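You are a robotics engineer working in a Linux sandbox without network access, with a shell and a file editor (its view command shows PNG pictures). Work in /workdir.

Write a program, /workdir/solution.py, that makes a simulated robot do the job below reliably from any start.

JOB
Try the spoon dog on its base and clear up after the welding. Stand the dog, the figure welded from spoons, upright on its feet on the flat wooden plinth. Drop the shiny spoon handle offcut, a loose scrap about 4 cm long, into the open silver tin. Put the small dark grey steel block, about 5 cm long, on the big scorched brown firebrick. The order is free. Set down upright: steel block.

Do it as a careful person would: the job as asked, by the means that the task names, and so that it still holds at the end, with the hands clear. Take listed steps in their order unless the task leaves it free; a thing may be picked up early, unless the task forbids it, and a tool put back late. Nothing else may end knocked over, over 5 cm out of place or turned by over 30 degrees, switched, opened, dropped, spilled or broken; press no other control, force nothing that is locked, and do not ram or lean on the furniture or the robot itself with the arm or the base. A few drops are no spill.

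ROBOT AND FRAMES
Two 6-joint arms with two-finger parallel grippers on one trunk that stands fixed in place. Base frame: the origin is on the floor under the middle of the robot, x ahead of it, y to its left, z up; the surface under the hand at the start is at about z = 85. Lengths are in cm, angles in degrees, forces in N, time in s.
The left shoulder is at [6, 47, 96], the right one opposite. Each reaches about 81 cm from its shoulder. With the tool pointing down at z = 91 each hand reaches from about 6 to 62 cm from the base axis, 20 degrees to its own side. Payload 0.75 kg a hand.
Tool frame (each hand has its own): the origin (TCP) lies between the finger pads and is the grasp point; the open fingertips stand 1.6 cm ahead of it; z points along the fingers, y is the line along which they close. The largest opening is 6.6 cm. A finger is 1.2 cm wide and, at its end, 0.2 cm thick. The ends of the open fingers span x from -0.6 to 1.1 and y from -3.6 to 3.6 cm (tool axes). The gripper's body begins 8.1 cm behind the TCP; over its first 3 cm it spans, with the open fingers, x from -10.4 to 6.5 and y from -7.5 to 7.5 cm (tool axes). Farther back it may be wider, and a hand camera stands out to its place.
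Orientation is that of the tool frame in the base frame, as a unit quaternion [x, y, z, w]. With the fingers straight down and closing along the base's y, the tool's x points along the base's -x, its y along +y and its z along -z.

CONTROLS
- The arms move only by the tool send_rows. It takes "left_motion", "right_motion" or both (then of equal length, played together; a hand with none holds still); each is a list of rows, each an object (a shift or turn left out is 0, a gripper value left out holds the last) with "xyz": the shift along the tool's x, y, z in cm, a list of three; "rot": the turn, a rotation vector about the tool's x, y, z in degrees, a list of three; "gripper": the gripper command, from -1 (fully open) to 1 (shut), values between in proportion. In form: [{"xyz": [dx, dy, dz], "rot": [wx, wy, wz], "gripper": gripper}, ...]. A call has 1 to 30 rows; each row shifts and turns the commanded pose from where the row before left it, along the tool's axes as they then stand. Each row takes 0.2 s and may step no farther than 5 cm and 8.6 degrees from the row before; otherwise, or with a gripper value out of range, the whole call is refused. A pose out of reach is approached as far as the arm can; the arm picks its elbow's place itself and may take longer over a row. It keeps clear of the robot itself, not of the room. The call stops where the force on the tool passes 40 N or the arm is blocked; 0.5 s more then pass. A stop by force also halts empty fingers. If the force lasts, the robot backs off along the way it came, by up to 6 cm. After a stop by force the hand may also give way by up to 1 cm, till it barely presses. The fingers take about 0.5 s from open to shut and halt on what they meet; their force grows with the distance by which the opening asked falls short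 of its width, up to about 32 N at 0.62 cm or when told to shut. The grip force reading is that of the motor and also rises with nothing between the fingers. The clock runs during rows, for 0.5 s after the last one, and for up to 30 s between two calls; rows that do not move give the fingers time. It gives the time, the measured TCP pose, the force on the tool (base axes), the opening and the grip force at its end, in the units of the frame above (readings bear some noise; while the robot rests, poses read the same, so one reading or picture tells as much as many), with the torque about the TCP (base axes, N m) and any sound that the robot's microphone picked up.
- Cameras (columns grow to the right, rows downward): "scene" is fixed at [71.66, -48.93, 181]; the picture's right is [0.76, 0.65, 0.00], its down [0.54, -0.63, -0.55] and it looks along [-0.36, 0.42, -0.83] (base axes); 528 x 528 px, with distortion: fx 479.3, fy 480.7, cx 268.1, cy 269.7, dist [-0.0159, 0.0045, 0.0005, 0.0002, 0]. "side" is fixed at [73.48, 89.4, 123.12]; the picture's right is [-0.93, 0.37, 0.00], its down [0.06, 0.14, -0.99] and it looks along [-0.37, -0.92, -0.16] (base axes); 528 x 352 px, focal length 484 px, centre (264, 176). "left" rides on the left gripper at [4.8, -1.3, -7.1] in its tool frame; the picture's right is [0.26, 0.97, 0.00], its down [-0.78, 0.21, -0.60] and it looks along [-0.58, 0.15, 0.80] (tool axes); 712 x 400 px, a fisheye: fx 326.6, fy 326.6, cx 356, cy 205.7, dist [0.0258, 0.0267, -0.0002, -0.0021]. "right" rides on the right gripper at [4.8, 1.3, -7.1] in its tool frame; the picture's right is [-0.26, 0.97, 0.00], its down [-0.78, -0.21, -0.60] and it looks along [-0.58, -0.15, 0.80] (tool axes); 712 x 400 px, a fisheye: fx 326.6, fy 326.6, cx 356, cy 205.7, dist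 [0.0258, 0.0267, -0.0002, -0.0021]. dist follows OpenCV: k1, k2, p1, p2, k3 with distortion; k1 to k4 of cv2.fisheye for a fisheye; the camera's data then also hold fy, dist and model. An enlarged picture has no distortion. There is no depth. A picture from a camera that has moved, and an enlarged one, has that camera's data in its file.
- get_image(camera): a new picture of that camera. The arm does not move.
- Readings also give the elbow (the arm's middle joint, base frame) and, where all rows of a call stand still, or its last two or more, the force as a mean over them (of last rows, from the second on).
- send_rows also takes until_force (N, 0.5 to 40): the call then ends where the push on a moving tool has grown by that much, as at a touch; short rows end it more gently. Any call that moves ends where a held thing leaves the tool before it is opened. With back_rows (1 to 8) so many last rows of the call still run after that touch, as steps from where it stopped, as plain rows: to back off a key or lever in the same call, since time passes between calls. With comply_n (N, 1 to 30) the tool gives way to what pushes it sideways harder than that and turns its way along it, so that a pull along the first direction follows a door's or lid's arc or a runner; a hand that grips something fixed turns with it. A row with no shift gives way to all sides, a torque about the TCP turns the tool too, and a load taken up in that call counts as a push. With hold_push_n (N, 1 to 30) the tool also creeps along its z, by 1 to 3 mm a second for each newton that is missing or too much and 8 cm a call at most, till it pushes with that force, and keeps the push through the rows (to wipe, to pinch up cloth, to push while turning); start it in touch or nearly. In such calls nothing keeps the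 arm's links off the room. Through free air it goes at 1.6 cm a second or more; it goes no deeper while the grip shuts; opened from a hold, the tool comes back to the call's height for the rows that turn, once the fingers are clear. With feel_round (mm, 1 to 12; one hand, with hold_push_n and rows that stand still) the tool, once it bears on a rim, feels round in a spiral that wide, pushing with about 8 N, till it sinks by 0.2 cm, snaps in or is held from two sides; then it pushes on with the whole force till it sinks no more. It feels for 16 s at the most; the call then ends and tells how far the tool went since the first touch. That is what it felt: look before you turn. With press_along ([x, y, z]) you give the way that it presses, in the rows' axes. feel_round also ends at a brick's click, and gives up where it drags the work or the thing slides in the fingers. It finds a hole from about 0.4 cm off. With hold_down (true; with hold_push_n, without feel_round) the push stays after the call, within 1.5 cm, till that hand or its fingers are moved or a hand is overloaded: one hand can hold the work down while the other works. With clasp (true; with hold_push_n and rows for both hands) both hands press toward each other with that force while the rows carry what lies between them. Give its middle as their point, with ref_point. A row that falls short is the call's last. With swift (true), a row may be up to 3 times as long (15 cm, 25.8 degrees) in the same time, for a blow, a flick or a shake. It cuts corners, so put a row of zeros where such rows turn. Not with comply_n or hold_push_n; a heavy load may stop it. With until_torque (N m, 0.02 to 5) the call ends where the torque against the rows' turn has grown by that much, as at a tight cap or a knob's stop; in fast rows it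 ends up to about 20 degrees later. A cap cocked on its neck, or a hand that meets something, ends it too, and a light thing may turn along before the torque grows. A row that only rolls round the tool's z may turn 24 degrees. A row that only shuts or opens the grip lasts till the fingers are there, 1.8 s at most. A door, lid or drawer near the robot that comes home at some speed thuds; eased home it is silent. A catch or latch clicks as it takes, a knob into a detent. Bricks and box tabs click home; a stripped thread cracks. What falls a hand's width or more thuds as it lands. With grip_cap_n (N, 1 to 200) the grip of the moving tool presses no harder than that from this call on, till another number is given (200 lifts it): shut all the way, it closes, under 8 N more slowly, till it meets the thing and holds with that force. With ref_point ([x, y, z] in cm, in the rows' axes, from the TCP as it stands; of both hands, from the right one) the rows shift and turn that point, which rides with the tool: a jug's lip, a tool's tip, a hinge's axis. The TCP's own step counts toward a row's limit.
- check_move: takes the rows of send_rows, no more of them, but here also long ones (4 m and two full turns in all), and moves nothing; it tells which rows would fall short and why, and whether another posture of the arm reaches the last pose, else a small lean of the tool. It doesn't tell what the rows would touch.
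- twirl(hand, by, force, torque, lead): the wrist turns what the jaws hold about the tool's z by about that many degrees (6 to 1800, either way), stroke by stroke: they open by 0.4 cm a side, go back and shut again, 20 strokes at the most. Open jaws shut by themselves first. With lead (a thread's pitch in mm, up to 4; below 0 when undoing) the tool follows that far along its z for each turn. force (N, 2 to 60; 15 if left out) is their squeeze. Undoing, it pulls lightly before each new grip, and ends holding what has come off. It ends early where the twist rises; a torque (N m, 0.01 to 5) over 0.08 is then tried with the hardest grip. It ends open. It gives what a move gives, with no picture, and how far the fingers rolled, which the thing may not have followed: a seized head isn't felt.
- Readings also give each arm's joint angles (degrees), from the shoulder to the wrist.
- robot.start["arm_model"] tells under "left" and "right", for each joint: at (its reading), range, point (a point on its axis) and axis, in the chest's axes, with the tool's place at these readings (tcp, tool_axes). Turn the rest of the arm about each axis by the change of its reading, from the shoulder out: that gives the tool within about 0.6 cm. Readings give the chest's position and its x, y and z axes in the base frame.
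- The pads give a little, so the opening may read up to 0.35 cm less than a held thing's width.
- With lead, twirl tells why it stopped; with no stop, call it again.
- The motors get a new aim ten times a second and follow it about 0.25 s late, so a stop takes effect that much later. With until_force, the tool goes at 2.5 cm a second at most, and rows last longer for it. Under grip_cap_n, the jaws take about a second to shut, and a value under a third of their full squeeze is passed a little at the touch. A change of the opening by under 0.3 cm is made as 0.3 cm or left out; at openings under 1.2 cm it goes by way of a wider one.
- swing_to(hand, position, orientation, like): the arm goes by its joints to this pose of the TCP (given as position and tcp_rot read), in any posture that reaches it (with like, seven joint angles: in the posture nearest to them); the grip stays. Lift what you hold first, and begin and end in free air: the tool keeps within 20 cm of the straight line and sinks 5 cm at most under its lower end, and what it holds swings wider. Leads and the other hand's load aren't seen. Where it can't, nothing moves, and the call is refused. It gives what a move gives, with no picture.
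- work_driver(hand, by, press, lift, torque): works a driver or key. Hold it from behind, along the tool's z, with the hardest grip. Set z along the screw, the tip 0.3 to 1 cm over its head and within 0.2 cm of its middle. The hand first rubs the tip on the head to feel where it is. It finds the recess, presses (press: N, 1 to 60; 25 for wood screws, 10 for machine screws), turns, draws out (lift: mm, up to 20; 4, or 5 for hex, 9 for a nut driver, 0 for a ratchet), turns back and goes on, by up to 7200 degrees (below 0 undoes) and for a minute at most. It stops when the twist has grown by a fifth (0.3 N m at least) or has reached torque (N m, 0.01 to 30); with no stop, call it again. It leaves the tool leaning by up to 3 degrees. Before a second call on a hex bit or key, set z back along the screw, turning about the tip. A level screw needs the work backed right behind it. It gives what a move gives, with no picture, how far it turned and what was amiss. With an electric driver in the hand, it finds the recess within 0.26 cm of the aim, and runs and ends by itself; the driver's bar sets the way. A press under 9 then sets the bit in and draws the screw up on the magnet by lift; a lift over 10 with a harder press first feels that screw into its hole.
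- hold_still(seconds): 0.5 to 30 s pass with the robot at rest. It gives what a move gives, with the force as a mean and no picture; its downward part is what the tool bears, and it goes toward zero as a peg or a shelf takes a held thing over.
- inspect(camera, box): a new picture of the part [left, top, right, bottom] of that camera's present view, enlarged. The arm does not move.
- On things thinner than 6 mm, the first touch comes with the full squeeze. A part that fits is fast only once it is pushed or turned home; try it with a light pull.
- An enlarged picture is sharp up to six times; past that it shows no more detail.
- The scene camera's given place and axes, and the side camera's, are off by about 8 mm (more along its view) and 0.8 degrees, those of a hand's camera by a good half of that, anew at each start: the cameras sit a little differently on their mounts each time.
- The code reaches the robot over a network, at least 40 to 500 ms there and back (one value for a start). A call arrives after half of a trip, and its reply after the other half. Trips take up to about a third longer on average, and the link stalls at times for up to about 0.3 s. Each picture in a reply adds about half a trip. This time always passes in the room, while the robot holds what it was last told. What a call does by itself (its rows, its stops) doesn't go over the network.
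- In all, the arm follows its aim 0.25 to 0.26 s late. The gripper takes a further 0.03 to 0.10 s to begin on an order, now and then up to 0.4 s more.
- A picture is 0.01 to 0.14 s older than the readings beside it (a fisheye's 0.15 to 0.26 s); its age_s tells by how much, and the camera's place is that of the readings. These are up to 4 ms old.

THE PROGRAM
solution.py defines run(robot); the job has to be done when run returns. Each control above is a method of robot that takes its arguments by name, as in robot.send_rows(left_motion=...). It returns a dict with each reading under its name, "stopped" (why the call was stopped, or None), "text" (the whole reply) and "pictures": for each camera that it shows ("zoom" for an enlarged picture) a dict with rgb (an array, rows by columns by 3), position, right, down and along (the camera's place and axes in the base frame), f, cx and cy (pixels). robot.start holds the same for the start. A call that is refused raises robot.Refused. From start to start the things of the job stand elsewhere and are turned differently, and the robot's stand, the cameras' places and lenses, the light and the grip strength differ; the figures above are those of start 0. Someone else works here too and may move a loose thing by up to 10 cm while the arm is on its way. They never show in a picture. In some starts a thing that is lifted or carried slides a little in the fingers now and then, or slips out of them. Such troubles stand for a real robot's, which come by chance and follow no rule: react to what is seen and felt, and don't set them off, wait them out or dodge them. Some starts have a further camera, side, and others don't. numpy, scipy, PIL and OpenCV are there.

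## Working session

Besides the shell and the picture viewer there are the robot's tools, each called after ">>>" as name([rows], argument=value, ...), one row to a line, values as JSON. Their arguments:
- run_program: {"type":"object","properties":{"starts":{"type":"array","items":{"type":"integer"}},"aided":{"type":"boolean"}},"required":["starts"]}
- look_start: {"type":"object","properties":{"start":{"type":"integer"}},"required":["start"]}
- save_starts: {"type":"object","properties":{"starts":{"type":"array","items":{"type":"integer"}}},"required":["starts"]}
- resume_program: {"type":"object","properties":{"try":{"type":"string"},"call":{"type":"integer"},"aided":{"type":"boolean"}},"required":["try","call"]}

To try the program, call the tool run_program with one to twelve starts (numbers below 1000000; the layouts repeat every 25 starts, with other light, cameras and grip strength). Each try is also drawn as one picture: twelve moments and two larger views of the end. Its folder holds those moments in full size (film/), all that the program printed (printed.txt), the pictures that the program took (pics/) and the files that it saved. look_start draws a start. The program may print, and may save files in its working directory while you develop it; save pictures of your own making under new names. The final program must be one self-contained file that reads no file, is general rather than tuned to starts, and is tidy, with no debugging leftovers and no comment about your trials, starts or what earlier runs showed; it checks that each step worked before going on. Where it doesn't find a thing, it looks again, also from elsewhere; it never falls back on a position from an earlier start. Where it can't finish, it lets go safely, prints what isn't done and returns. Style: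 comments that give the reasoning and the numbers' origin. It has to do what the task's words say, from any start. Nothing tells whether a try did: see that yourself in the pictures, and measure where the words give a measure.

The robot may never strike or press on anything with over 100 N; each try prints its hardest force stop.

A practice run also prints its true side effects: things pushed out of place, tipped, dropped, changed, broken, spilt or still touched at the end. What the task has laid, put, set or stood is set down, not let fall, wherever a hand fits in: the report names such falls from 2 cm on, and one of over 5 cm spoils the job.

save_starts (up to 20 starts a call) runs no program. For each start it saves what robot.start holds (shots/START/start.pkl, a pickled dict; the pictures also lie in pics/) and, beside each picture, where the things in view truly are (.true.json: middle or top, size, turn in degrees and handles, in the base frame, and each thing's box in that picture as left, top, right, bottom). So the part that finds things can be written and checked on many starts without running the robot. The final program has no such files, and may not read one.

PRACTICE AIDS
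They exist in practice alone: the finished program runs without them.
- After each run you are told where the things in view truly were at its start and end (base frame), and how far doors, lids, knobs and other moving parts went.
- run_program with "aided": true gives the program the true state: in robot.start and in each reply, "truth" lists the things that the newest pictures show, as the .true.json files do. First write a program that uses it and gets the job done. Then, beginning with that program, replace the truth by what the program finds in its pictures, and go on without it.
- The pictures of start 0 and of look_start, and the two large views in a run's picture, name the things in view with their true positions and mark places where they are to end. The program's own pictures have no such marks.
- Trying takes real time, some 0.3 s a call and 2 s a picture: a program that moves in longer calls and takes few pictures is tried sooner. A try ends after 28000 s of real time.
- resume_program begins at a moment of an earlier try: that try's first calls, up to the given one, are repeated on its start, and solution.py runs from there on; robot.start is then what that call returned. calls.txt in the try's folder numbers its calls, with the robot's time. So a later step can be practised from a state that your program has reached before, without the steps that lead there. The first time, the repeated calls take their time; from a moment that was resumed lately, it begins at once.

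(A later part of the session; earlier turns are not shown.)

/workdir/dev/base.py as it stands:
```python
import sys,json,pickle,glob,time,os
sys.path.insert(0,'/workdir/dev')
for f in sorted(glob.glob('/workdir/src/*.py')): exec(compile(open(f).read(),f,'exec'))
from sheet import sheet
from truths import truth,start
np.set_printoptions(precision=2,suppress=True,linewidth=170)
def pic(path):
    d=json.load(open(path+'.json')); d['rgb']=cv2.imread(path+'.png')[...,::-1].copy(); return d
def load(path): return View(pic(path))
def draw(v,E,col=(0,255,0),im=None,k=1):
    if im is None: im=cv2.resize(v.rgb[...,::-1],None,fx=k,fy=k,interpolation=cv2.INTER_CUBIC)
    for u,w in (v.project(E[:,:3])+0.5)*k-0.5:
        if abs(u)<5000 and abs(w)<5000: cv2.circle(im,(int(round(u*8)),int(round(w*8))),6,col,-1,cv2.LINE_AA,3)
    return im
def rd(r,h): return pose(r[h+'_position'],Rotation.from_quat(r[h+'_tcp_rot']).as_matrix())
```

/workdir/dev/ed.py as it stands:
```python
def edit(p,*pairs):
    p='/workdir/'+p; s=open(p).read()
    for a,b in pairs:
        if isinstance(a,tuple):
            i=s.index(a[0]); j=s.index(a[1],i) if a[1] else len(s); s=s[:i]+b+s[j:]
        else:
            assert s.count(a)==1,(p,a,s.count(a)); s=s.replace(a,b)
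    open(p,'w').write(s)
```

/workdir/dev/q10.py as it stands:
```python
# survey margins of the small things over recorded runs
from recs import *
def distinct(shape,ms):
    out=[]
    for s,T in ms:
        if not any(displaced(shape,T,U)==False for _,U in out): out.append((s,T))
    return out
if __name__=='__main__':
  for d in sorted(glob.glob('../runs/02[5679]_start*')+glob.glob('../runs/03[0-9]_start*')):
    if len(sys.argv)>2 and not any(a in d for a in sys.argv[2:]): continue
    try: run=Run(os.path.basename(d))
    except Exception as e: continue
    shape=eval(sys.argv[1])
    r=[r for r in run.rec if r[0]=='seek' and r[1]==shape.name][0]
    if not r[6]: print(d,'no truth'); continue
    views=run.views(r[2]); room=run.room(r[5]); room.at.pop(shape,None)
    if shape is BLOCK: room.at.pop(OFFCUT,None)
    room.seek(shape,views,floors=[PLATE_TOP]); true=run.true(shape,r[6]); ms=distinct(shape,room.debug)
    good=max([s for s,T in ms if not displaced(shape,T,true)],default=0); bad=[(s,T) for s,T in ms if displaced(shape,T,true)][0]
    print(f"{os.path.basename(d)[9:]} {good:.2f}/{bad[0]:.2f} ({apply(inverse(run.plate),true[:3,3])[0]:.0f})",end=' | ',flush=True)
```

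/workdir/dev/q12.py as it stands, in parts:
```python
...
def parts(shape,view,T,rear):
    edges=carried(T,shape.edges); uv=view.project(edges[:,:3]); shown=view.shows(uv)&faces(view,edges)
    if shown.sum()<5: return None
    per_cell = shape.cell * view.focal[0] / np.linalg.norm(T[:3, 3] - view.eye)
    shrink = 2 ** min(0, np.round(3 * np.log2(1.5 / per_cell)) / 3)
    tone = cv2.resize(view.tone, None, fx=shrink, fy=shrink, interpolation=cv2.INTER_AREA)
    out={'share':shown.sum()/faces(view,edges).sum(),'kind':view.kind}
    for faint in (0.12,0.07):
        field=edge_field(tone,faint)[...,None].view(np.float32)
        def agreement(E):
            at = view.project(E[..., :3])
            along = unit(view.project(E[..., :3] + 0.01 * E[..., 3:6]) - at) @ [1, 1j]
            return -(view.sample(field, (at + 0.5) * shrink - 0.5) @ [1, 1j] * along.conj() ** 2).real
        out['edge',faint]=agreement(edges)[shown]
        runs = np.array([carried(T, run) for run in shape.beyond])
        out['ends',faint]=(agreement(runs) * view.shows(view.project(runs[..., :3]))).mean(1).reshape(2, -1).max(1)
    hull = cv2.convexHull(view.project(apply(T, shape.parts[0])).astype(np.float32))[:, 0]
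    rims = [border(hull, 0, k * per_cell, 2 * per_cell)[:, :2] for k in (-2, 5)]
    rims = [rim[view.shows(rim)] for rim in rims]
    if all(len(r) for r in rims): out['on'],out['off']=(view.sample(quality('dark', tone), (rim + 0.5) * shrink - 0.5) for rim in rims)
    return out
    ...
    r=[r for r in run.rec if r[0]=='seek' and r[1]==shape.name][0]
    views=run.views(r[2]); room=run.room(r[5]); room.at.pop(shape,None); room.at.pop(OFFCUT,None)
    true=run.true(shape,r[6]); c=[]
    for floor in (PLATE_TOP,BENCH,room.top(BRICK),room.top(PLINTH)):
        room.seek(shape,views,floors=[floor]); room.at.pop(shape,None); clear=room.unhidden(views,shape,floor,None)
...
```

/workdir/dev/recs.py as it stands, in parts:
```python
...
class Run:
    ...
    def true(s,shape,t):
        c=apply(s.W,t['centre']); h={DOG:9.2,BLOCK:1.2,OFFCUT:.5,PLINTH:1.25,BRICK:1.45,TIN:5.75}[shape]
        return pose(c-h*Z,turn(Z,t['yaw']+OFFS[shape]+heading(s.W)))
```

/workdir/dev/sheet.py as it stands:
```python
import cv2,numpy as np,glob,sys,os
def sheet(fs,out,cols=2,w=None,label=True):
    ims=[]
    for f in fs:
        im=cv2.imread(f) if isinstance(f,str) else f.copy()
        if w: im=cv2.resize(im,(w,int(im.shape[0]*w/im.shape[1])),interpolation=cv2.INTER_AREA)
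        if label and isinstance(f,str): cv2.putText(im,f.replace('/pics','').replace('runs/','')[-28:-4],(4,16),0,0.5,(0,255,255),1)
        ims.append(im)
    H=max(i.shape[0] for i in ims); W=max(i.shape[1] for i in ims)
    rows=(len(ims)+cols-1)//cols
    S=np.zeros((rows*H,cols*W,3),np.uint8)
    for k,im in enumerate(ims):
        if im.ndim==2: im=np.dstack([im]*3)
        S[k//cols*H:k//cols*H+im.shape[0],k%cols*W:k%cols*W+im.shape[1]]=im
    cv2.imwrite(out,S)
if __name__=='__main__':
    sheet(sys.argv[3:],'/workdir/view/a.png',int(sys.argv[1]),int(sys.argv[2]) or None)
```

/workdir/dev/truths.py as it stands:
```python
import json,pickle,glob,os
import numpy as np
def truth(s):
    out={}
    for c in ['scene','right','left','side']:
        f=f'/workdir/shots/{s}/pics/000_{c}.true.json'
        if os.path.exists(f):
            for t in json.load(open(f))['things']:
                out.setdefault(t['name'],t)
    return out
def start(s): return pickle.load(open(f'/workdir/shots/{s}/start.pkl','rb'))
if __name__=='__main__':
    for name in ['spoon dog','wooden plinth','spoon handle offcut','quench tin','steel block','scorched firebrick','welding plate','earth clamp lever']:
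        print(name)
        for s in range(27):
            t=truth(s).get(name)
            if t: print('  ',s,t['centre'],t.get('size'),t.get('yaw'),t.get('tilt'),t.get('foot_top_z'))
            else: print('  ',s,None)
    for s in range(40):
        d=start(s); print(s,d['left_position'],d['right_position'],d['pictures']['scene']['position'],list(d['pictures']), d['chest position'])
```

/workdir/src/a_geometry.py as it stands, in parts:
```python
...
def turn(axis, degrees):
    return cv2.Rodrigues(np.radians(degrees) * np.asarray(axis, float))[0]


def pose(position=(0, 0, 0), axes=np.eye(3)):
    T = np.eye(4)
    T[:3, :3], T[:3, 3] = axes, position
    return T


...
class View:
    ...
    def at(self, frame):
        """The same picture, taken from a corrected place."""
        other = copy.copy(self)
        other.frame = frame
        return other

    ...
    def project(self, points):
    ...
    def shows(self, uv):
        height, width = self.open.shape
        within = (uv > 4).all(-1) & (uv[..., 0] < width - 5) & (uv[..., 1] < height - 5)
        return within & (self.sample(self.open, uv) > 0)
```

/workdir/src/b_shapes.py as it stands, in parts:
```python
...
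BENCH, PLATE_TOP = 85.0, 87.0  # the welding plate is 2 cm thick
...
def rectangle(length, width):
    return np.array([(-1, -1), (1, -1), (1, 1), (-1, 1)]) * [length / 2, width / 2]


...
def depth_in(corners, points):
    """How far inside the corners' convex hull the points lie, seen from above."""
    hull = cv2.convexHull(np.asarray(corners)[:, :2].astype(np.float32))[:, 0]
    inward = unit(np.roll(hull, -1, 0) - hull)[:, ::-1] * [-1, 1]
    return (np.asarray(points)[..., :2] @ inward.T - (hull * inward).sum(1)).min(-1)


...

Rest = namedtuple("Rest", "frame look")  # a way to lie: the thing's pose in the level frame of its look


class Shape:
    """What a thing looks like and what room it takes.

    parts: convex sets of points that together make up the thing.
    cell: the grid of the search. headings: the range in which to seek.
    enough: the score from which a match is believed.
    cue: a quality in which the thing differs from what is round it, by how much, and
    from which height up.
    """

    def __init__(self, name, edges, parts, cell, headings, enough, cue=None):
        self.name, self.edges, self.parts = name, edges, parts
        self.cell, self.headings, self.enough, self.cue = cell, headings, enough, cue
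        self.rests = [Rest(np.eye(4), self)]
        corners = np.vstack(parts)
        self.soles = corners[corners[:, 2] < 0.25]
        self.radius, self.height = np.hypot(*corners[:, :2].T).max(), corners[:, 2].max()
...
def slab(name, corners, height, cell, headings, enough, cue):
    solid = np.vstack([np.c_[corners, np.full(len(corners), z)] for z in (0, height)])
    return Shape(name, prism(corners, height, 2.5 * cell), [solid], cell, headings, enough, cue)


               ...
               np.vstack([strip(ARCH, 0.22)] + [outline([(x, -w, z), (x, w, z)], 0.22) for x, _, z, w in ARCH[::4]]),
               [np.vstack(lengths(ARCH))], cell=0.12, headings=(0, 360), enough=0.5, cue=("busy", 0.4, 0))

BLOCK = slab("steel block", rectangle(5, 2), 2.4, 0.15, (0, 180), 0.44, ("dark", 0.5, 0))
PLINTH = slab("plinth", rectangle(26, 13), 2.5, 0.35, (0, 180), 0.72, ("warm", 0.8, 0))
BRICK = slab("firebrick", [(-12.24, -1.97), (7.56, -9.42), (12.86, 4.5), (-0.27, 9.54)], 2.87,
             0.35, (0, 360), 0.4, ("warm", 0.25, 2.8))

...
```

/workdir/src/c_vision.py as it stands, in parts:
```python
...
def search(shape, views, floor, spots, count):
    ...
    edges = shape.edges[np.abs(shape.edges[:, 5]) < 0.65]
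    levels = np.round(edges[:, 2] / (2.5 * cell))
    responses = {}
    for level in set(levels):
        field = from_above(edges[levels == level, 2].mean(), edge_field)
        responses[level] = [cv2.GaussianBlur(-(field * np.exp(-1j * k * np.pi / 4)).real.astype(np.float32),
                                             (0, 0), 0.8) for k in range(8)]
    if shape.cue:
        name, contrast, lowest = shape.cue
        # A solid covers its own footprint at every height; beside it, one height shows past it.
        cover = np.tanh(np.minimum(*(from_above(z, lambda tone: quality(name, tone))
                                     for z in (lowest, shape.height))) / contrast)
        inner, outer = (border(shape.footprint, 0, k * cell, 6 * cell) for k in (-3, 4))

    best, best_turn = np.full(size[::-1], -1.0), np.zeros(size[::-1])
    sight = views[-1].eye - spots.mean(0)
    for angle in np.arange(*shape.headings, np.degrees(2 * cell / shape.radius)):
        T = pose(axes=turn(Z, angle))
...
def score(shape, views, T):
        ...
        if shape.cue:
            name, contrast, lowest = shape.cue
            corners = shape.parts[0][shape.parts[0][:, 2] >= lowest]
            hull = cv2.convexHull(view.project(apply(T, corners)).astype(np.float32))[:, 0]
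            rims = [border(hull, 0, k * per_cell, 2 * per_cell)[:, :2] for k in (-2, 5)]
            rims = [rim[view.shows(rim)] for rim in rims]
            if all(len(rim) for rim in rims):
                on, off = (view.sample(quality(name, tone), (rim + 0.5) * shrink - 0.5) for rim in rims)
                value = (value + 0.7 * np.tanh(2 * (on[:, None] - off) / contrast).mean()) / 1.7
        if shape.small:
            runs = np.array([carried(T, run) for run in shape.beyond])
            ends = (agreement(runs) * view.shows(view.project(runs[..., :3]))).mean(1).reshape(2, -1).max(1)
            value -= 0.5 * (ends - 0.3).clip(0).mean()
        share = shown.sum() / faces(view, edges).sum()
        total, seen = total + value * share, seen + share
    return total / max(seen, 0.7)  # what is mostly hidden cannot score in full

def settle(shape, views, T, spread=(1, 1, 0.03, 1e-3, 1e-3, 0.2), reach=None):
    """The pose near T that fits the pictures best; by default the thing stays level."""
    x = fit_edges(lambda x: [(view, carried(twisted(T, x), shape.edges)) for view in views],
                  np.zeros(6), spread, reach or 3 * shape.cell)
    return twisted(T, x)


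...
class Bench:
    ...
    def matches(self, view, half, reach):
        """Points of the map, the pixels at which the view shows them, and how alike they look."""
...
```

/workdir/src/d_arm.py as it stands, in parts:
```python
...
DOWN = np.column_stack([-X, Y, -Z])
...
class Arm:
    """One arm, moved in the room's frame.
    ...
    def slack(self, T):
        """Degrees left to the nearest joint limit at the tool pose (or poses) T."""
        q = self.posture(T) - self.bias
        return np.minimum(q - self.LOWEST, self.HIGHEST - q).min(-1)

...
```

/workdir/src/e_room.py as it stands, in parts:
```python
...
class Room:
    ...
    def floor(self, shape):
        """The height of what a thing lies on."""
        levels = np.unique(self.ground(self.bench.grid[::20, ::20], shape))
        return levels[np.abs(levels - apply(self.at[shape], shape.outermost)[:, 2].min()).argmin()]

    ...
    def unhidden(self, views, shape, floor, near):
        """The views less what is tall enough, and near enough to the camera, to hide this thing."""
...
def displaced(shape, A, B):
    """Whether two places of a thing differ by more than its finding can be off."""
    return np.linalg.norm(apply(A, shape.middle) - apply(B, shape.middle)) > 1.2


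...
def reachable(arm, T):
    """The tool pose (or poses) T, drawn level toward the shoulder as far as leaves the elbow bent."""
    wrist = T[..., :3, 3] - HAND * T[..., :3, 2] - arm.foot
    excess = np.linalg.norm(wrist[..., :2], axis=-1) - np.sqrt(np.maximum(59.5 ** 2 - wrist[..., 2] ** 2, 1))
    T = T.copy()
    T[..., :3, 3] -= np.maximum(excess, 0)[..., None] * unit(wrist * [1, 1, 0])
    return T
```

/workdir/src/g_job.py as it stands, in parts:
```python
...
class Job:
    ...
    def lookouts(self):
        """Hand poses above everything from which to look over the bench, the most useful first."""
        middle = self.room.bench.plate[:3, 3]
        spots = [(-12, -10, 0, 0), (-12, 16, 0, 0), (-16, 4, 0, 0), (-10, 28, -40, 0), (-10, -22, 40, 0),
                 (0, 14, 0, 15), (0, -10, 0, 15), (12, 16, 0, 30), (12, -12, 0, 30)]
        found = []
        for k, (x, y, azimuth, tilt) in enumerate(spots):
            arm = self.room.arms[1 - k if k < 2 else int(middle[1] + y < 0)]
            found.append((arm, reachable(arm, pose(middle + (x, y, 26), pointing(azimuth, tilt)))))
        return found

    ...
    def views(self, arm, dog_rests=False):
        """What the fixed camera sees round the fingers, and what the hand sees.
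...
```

```bash
cd /workdir/dev && sed -n '1,/^data=\[\]/p' q12.py | sed '$d' > q14.py && cat >> q14.py <<'EOF'
data={'review':[],'bare':[],'fingers':[],'placed':[]}
rng=np.random.default_rng(0)
for d in sorted(glob.glob('../runs/02[567]_start*')+glob.glob('../runs/03[0-9]_start*')):
    if '103' in d or '112' in d: continue
    run=Run(os.path.basename(d)); shape=BLOCK; name=os.path.basename(d)[9:]; first=None; nb=0
    for r in run.rec:
        if r[0]=='seek' and r[1]==shape.name and r[3] is not None and r[7] and r[6]:
            room=run.room(r[5]); T=room.at[shape]; views=run.views(r[2]); floor=room.floor(shape)
            if displaced(shape,T,run.true(shape,r[6])): continue
            clear=room.unhidden(views,shape,floor,T); kind='review' if floor==PLATE_TOP else 'placed'
            data[kind].append((name,max(p[0] for p in r[2]),[p for p in (parts(shape,v,T,0) for v in clear) if p]))
            if kind=='review' and nb<2 and len(views)==2 and views[1].shows(views[1].project(T[None,:3,3])).all():
                nb+=1
                for k in range(8):
                    U=pose(T[:3,3]+(rng.uniform(-1,2),rng.choice([-1,1])*rng.uniform(5,12),0),turn(Z,rng.uniform(0,180)))
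                    if any(depth_in(p,U[:3,3])>-2.5 for p in room.parts([BRICK,PLINTH])): continue
                    clear=room.unhidden(views,shape,floor,U); V=settle(shape,clear,U)
                    if not displaced(shape,U,V): data['bare'].append((name,max(p[0] for p in r[2]),[p for p in (parts(shape,v,V,0) for v in clear) if p]))
        if r[0]=='fingers' and r[1]==shape.name and r[6]:
            data['fingers'].append((name,max(p[0] for p in r[2]),[p for p in (parts(shape,v,r[5],0) for v in run.views(r[2])) if p]))
pickle.dump(data,open('q14.pkl','wb'))
EOF
time python3 q14.py; cat > q15.py <<'EOF'
from q13 import *
more=pickle.load(open('q14.pkl','rb'))
def sc(ps,faint=0.12,keep=1.0,w=0.7,pen=0.5,contrast=0.5,gate=None):
    tot=seen=0
    for p in ps:
        v=p['edge',faint].mean()
        if 'on' in p:
            off=np.sort(p['off'])[:max(1,int(keep*len(p['off'])))]; cue=np.tanh(2*(p['on'][:,None]-off)/contrast).mean()
            v=(v+w*cue)/(1+w) if gate is None else v-w*max(0,gate-cue)
        v-=pen*(p['ends',faint]-0.3).clip(0).mean()
        tot+=v*p['share']; seen+=p['share']
    return tot/max(seen,0.7)
def ev(**k):
    g=[];b=[]
    for name,c in data:
        g.append(max([sc(p,**k) for s,t,pl,p in c if t],default=0)); b.append(max(sc(p,**k) for s,t,pl,p in c if not t and pl))
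    g,b=map(np.array,(g,b)); f=lambda a:' '.join(f'{x:.2f}'.replace('0.','.') for x in a)
    m={kind:np.array([sc(p,**k) for _,_,p in more[kind]]) for kind in more}
    print(k,'\n   T',f(np.sort(g)[:3]),'F',f(np.sort(b)[-3:]),'marg',f(np.sort(g-b)[:3]),f([np.median(g-b)]),'|',' '.join(kind+' '+f(np.percentile(m[kind],(50,90,97,100) if kind=='bare' else (0,3,10,50))) for kind in m))
print({k:len(v) for k,v in more.items()})
for k in [{},dict(w=0),dict(w=0,faint=.07),dict(keep=.67,w=.25),dict(w=.25),dict(w=.3,contrast=.3),dict(gate=.3,w=.5),dict(gate=.3,w=.5,faint=.07),dict(gate=.5,w=.4,keep=.67,faint=.07),dict(gate=.5,w=.4,keep=.67)]: ev(**k)
EOF
python3 q15.py
```

```text
{'review': 153, 'bare': 446, 'fingers': 34, 'placed': 151}
{} 
   T .39 .39 .44 F .49 .49 .54 marg .05 .05 .07 .18 | review .26 .37 .47 .59 bare -.02 .06 .11 .27 fingers .46 .49 .55 .62 placed .35 .41 .48 .60
{'w': 0} 
   T .47 .48 .51 F .37 .40 .46 marg .12 .20 .21 .32 | review .42 .52 .54 .61 bare .02 .07 .11 .19 fingers .46 .48 .57 .67 placed .39 .61 .65 .73
{'w': 0, 'faint': 0.07} 
   T .57 .58 .58 F .46 .47 .56 marg .09 .22 .24 .38 | review .49 .57 .60 .67 bare .02 .09 .15 .24 fingers .50 .52 .63 .75 placed .44 .67 .74 .80
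{'keep': 0.67, 'w': 0.25} 
   T .50 .52 .54 F .47 .50 .55 marg .07 .16 .17 .28 | review .41 .54 .59 .65 bare .04 .10 .14 .25 fingers .51 .51 .60 .70 placed .39 .57 .63 .70
{'w': 0.25} 
   T .43 .47 .48 F .41 .47 .48 marg .08 .16 .18 .27 | review .37 .46 .51 .60 bare -.00 .05 .09 .21 fingers .47 .48 .56 .66 placed .37 .53 .59 .68
{'w': 0.3, 'contrast': 0.3} 
   T .44 .47 .49 F .44 .49 .49 marg .08 .15 .16 .26 | review .35 .45 .51 .61 bare -.01 .06 .10 .23 fingers .47 .49 .58 .66 placed .37 .52 .58 .67
{'gate': 0.3, 'w': 0.5} 
   T .41 .46 .47 F .37 .40 .46 marg .11 .20 .21 .33 | review .36 .46 .53 .60 bare -.16 -.05 .01 .16 fingers .46 .48 .57 .67 placed .39 .57 .62 .71
{'gate': 0.3, 'w': 0.5, 'faint': 0.07} 
   T .51 .53 .54 F .46 .47 .56 marg .09 .22 .24 .35 | review .39 .55 .59 .66 bare -.16 -.04 .03 .19 fingers .50 .52 .63 .75 placed .44 .62 .70 .78
{'gate': 0.5, 'w': 0.4, 'keep': 0.67, 'faint': 0.07} 
   T .57 .58 .58 F .46 .47 .56 marg .09 .22 .24 .38 | review .45 .57 .60 .67 bare -.11 .00 .05 .19 fingers .50 .52 .63 .75 placed .44 .63 .70 .78
{'gate': 0.5, 'w': 0.4, 'keep': 0.67} 
   T .47 .48 .51 F .37 .40 .46 marg .12 .20 .21 .33 | review .42 .52 .54 .61 bare -.11 -.01 .04 .16 fingers .46 .48 .57 .67 placed .39 .57 .62 .71
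real	0m55.234s
user	0m52.869s
sys	0m1.787s
```

```bash
cd /workdir/dev && sed -e "s/quality('dark', tone)/quality(shape.cue[0], tone)/; s/shape=BLOCK/shape=OFFCUT/; s/; room.at.pop(OFFCUT,None)//; s/for floor in (PLATE_TOP,BENCH,room.top(BRICK),room.top(PLINTH))/for floor in (PLATE_TOP,)/; s/q12.pkl/q12o.pkl/" q12.py > q12o.py && python3 q12o.py && sed -e "s/q12.pkl/q12o.pkl/; s/contrast=0.5/contrast=0.4/; s/for k in \[.*\]: ev/for k in [{},dict(w=0),dict(w=.35),dict(w=1.2),dict(keep=.67),dict(pen=1)]: ev/" q13.py > q13o.py && python3 q13o.py | cut -c1-170
cat > q16.py <<'EOF'
from base import *
class R: pass
for s in range(25):
    t={x['name']:x for x in truth(s)} if isinstance(truth(s),list) else truth(s)
    m=np.array(t['welding plate']['centre'])+Z; out=[]
    for back in (-12,-16,-18):
      for sign,y in ((-1,-10),(1,16)):
        a=Arm.__new__(Arm); a.foot=np.array([6,47.*sign,96]); a.bias=np.zeros(6)
        T=reachable(a,pose(m+(back,y,26),DOWN)); out.append(f'{a.slack(T):.0f}/{np.hypot(*(T[:3,3]-a.foot)[:2]):.0f}')
    print(s,m[:2].round(),*out,end=' | ' if s%2==0 else '\n')
EOF
python3 q16.py
```

```text
{} true lo [0.53 0.55 0.58 0.58] med 0.61 false hi [0.41 0.42 0.45 0.49] med 0.35 margin [0.14 0.15 0.18 0.19] 0.27 any floor [0.14 0.15 0.18]
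{'w': 0} true lo [0.5  0.51 0.51 0.51] med 0.56 false hi [0.42 0.43 0.44 0.45] med 0.26 margin [0.09 0.1  0.12 0.12] 0.31 any floor [0.09 0.1  0.12]
{'w': 0.35} true lo [0.54 0.55 0.55 0.55] med 0.59 false hi [0.39 0.41 0.45 0.47] med 0.31 margin [0.13 0.14 0.16 0.19] 0.29 any floor [0.13 0.14 0.16]
{'w': 1.2} true lo [0.53 0.55 0.59 0.59] med 0.63 false hi [0.45 0.46 0.49 0.5 ] med 0.39 margin [0.1  0.15 0.16 0.17] 0.25 any floor [0.1  0.15 0.16]
{'keep': 0.67} true lo [0.6  0.61 0.62 0.62] med 0.65 false hi [0.51 0.52 0.52 0.56] med 0.43 margin [0.11 0.13 0.13 0.15] 0.23 any floor [0.11 0.13 0.13]
{'pen': 1} true lo [0.52 0.52 0.57 0.57] med 0.61 false hi [0.4  0.4  0.44 0.49] med 0.31 margin [0.14 0.15 0.18 0.21] 0.28 any floor [0.14 0.15 0.18]
0 [ 39. -15.] 17/30 1/47 17/27 1/47 16/26 1/47 | 1 [44. 10.] 1/47 16/33 1/47 17/30 1/47 17/29
2 [39.  5.] 1/47 16/34 6/45 17/31 7/44 17/30 | 3 [ 39. -15.] 17/30 1/47 17/27 1/47 16/26 1/47
4 [39. 10.] 1/47 17/30 1/47 16/27 1/47 16/26 | 5 [39. -0.] 10/42 14/38 12/40 15/36 13/40 16/35
6 [39.  5.] 1/47 16/34 6/45 17/31 7/44 17/30 | 7 [44.  5.] 1/47 15/37 1/47 16/34 3/46 16/33
8 [39. -5.] 14/38 11/42 15/36 12/40 16/35 13/39 | 9 [39. 10.] 1/47 17/30 1/47 16/27 1/47 16/26
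10 [39. 15.] 1/47 16/26 1/47 16/23 1/47 15/22 | 11 [39. 15.] 1/47 16/26 1/47 16/23 1/47 15/22
12 [ 39. -15.] 17/30 1/47 17/27 1/47 16/26 1/47 | 13 [ 39. -15.] 17/30 1/47 17/27 1/47 16/26 1/47
14 [44. 10.] 1/47 16/33 1/47 17/30 1/47 17/29 | 15 [39.  5.] 1/47 16/34 6/45 17/31 7/44 17/30
16 [ 39. -15.] 17/30 1/47 17/27 1/47 16/26 1/47 | 17 [ 44. -20.] 17/31 1/47 17/27 1/47 16/26 1/47
18 [39. 10.] 1/47 17/30 1/47 16/27 1/47 16/26 | 19 [ 39. -15.] 17/30 1/47 17/27 1/47 16/26 1/47
20 [39.  5.] 1/47 16/34 6/45 17/31 7/44 17/30 | 21 [ 39. -15.] 17/30 1/47 17/27 1/47 16/26 1/47
22 [39. 15.] 1/47 16/26 1/47 16/23 1/47 15/22 | 23 [39.  5.] 1/47 16/34 6/45 17/31 7/44 17/30
24 [39. -0.] 10/42 14/38 12/40 15/36 13/40 16/35 | 
```

```bash
cd /workdir && python3 - <<'EOF'
import sys; sys.path.insert(0,'dev')
from ed import edit
edit('src/b_shapes.py',
('''Rest = namedtuple("Rest", "frame look")  # a way to lie: the thing's pose in the level frame of its look
''','''Rest = namedtuple("Rest", "frame look")  # a way to lie: the thing's pose in the level frame of its look
# A quality in which a thing differs from what is round it, by how much, from which height
# up, and what that counts in a score beside the edges' 1.
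Cue = namedtuple("Cue", "quality contrast lowest weight", defaults=[0, 0.7])
'''),
('''    enough: the score from which a match is believed.
    cue: a quality in which the thing differs from what is round it, by how much, and
    from which height up.
''','''    enough: the score from which a match is believed, between those of true and false matches.
'''),
('cue=("busy", 0.4, 0))','cue=Cue("busy", 0.4))'),
('''BLOCK = slab("steel block", rectangle(5, 2), 2.4, 0.15, (0, 180), 0.44, ("dark", 0.5, 0))''',
'''# Darkness leads to the block but does not prove it: its top shines, and behind the plate all is dark.
BLOCK = slab("steel block", rectangle(5, 2), 2.4, 0.15, (0, 180), 0.44, Cue("dark", 0.5, weight=0))'''),
('0.72, ("warm", 0.8, 0))','0.72, Cue("warm", 0.8))'),
('0.4, ("warm", 0.25, 2.8))','0.4, Cue("warm", 0.25, 2.8))'))
edit('src/c_vision.py',
('''        name, contrast, lowest = shape.cue
        # A solid''','''        name, contrast, lowest, _ = shape.cue
        # A solid'''),
('''            name, contrast, lowest = shape.cue
            corners''','''            name, contrast, lowest, weight = shape.cue
            corners'''),
('value = (value + 0.7 * np.tanh(2 * (on[:, None] - off) / contrast).mean()) / 1.7','value = (value + weight * np.tanh(2 * (on[:, None] - off) / contrast).mean()) / (1 + weight)'))
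edit('src/g_job.py',('spots = [(-12, -10, 0, 0), (-12, 16, 0, 0), (-16, 4, 0, 0),','spots = [(-16.5, -10, 0, 0), (-16.5, 16, 0, 0), (-12, 4, 0, 0),'))
EOF
./build.sh dev/log.py && python3 -c "import solution" && cd dev && python3 q10.py BLOCK
```

```text
11 0.65/0.32 (-11) | 14 0.66/0.22 (-12) | 17 0.68/0.24 (-14) | 2 0.57/0.29 (-13) | 21 0.59/0.27 (-11) | 3 0.67/0.32 (-12) | 6 0.63/0.37 (-13) | 9 0.51/0.23 (-13) | 104 0.65/0.27 (-11) | 105 0.55/0.22 (-12) | 110 0.52/0.25 (-14) | 112 0.59/0.30 (-12) | 113 0.60/0.30 (-12) | 115 0.65/0.27 (-13) | 116 0.55/0.23 (-13) | 118 0.69/0.33 (-13) | 119 0.59/0.16 (-12) | 120 0.60/0.40 (-11) | 122 0.67/0.16 (-14) | 123 0.47/0.26 (-13) | 101 0.54/0.32 (-12) | 103 0.00/0.68 (-14) | 108 0.65/0.20 (-13) | 112 0.59/0.27 (-12) | 119 0.59/0.17 (-12) | 124 0.72/0.33 (-13) | 0 0.63/0.19 (-13) | 1 0.55/0.24 (-12) | 13 0.60/0.23 (-12) | 15 0.55/0.24 (-13) | 8 0.59/0.27 (-13) | 202 0.57/0.46 (-13) | 203 0.68/0.37 (-12) | 204 0.64/0.31 (-11) | 206 0.65/0.23 (-13) | 209 0.48/0.17 (-13) | 210 0.53/0.21 (-14) | 211 0.67/0.13 (-11) | 214 0.70/0.25 (-12) | 
```

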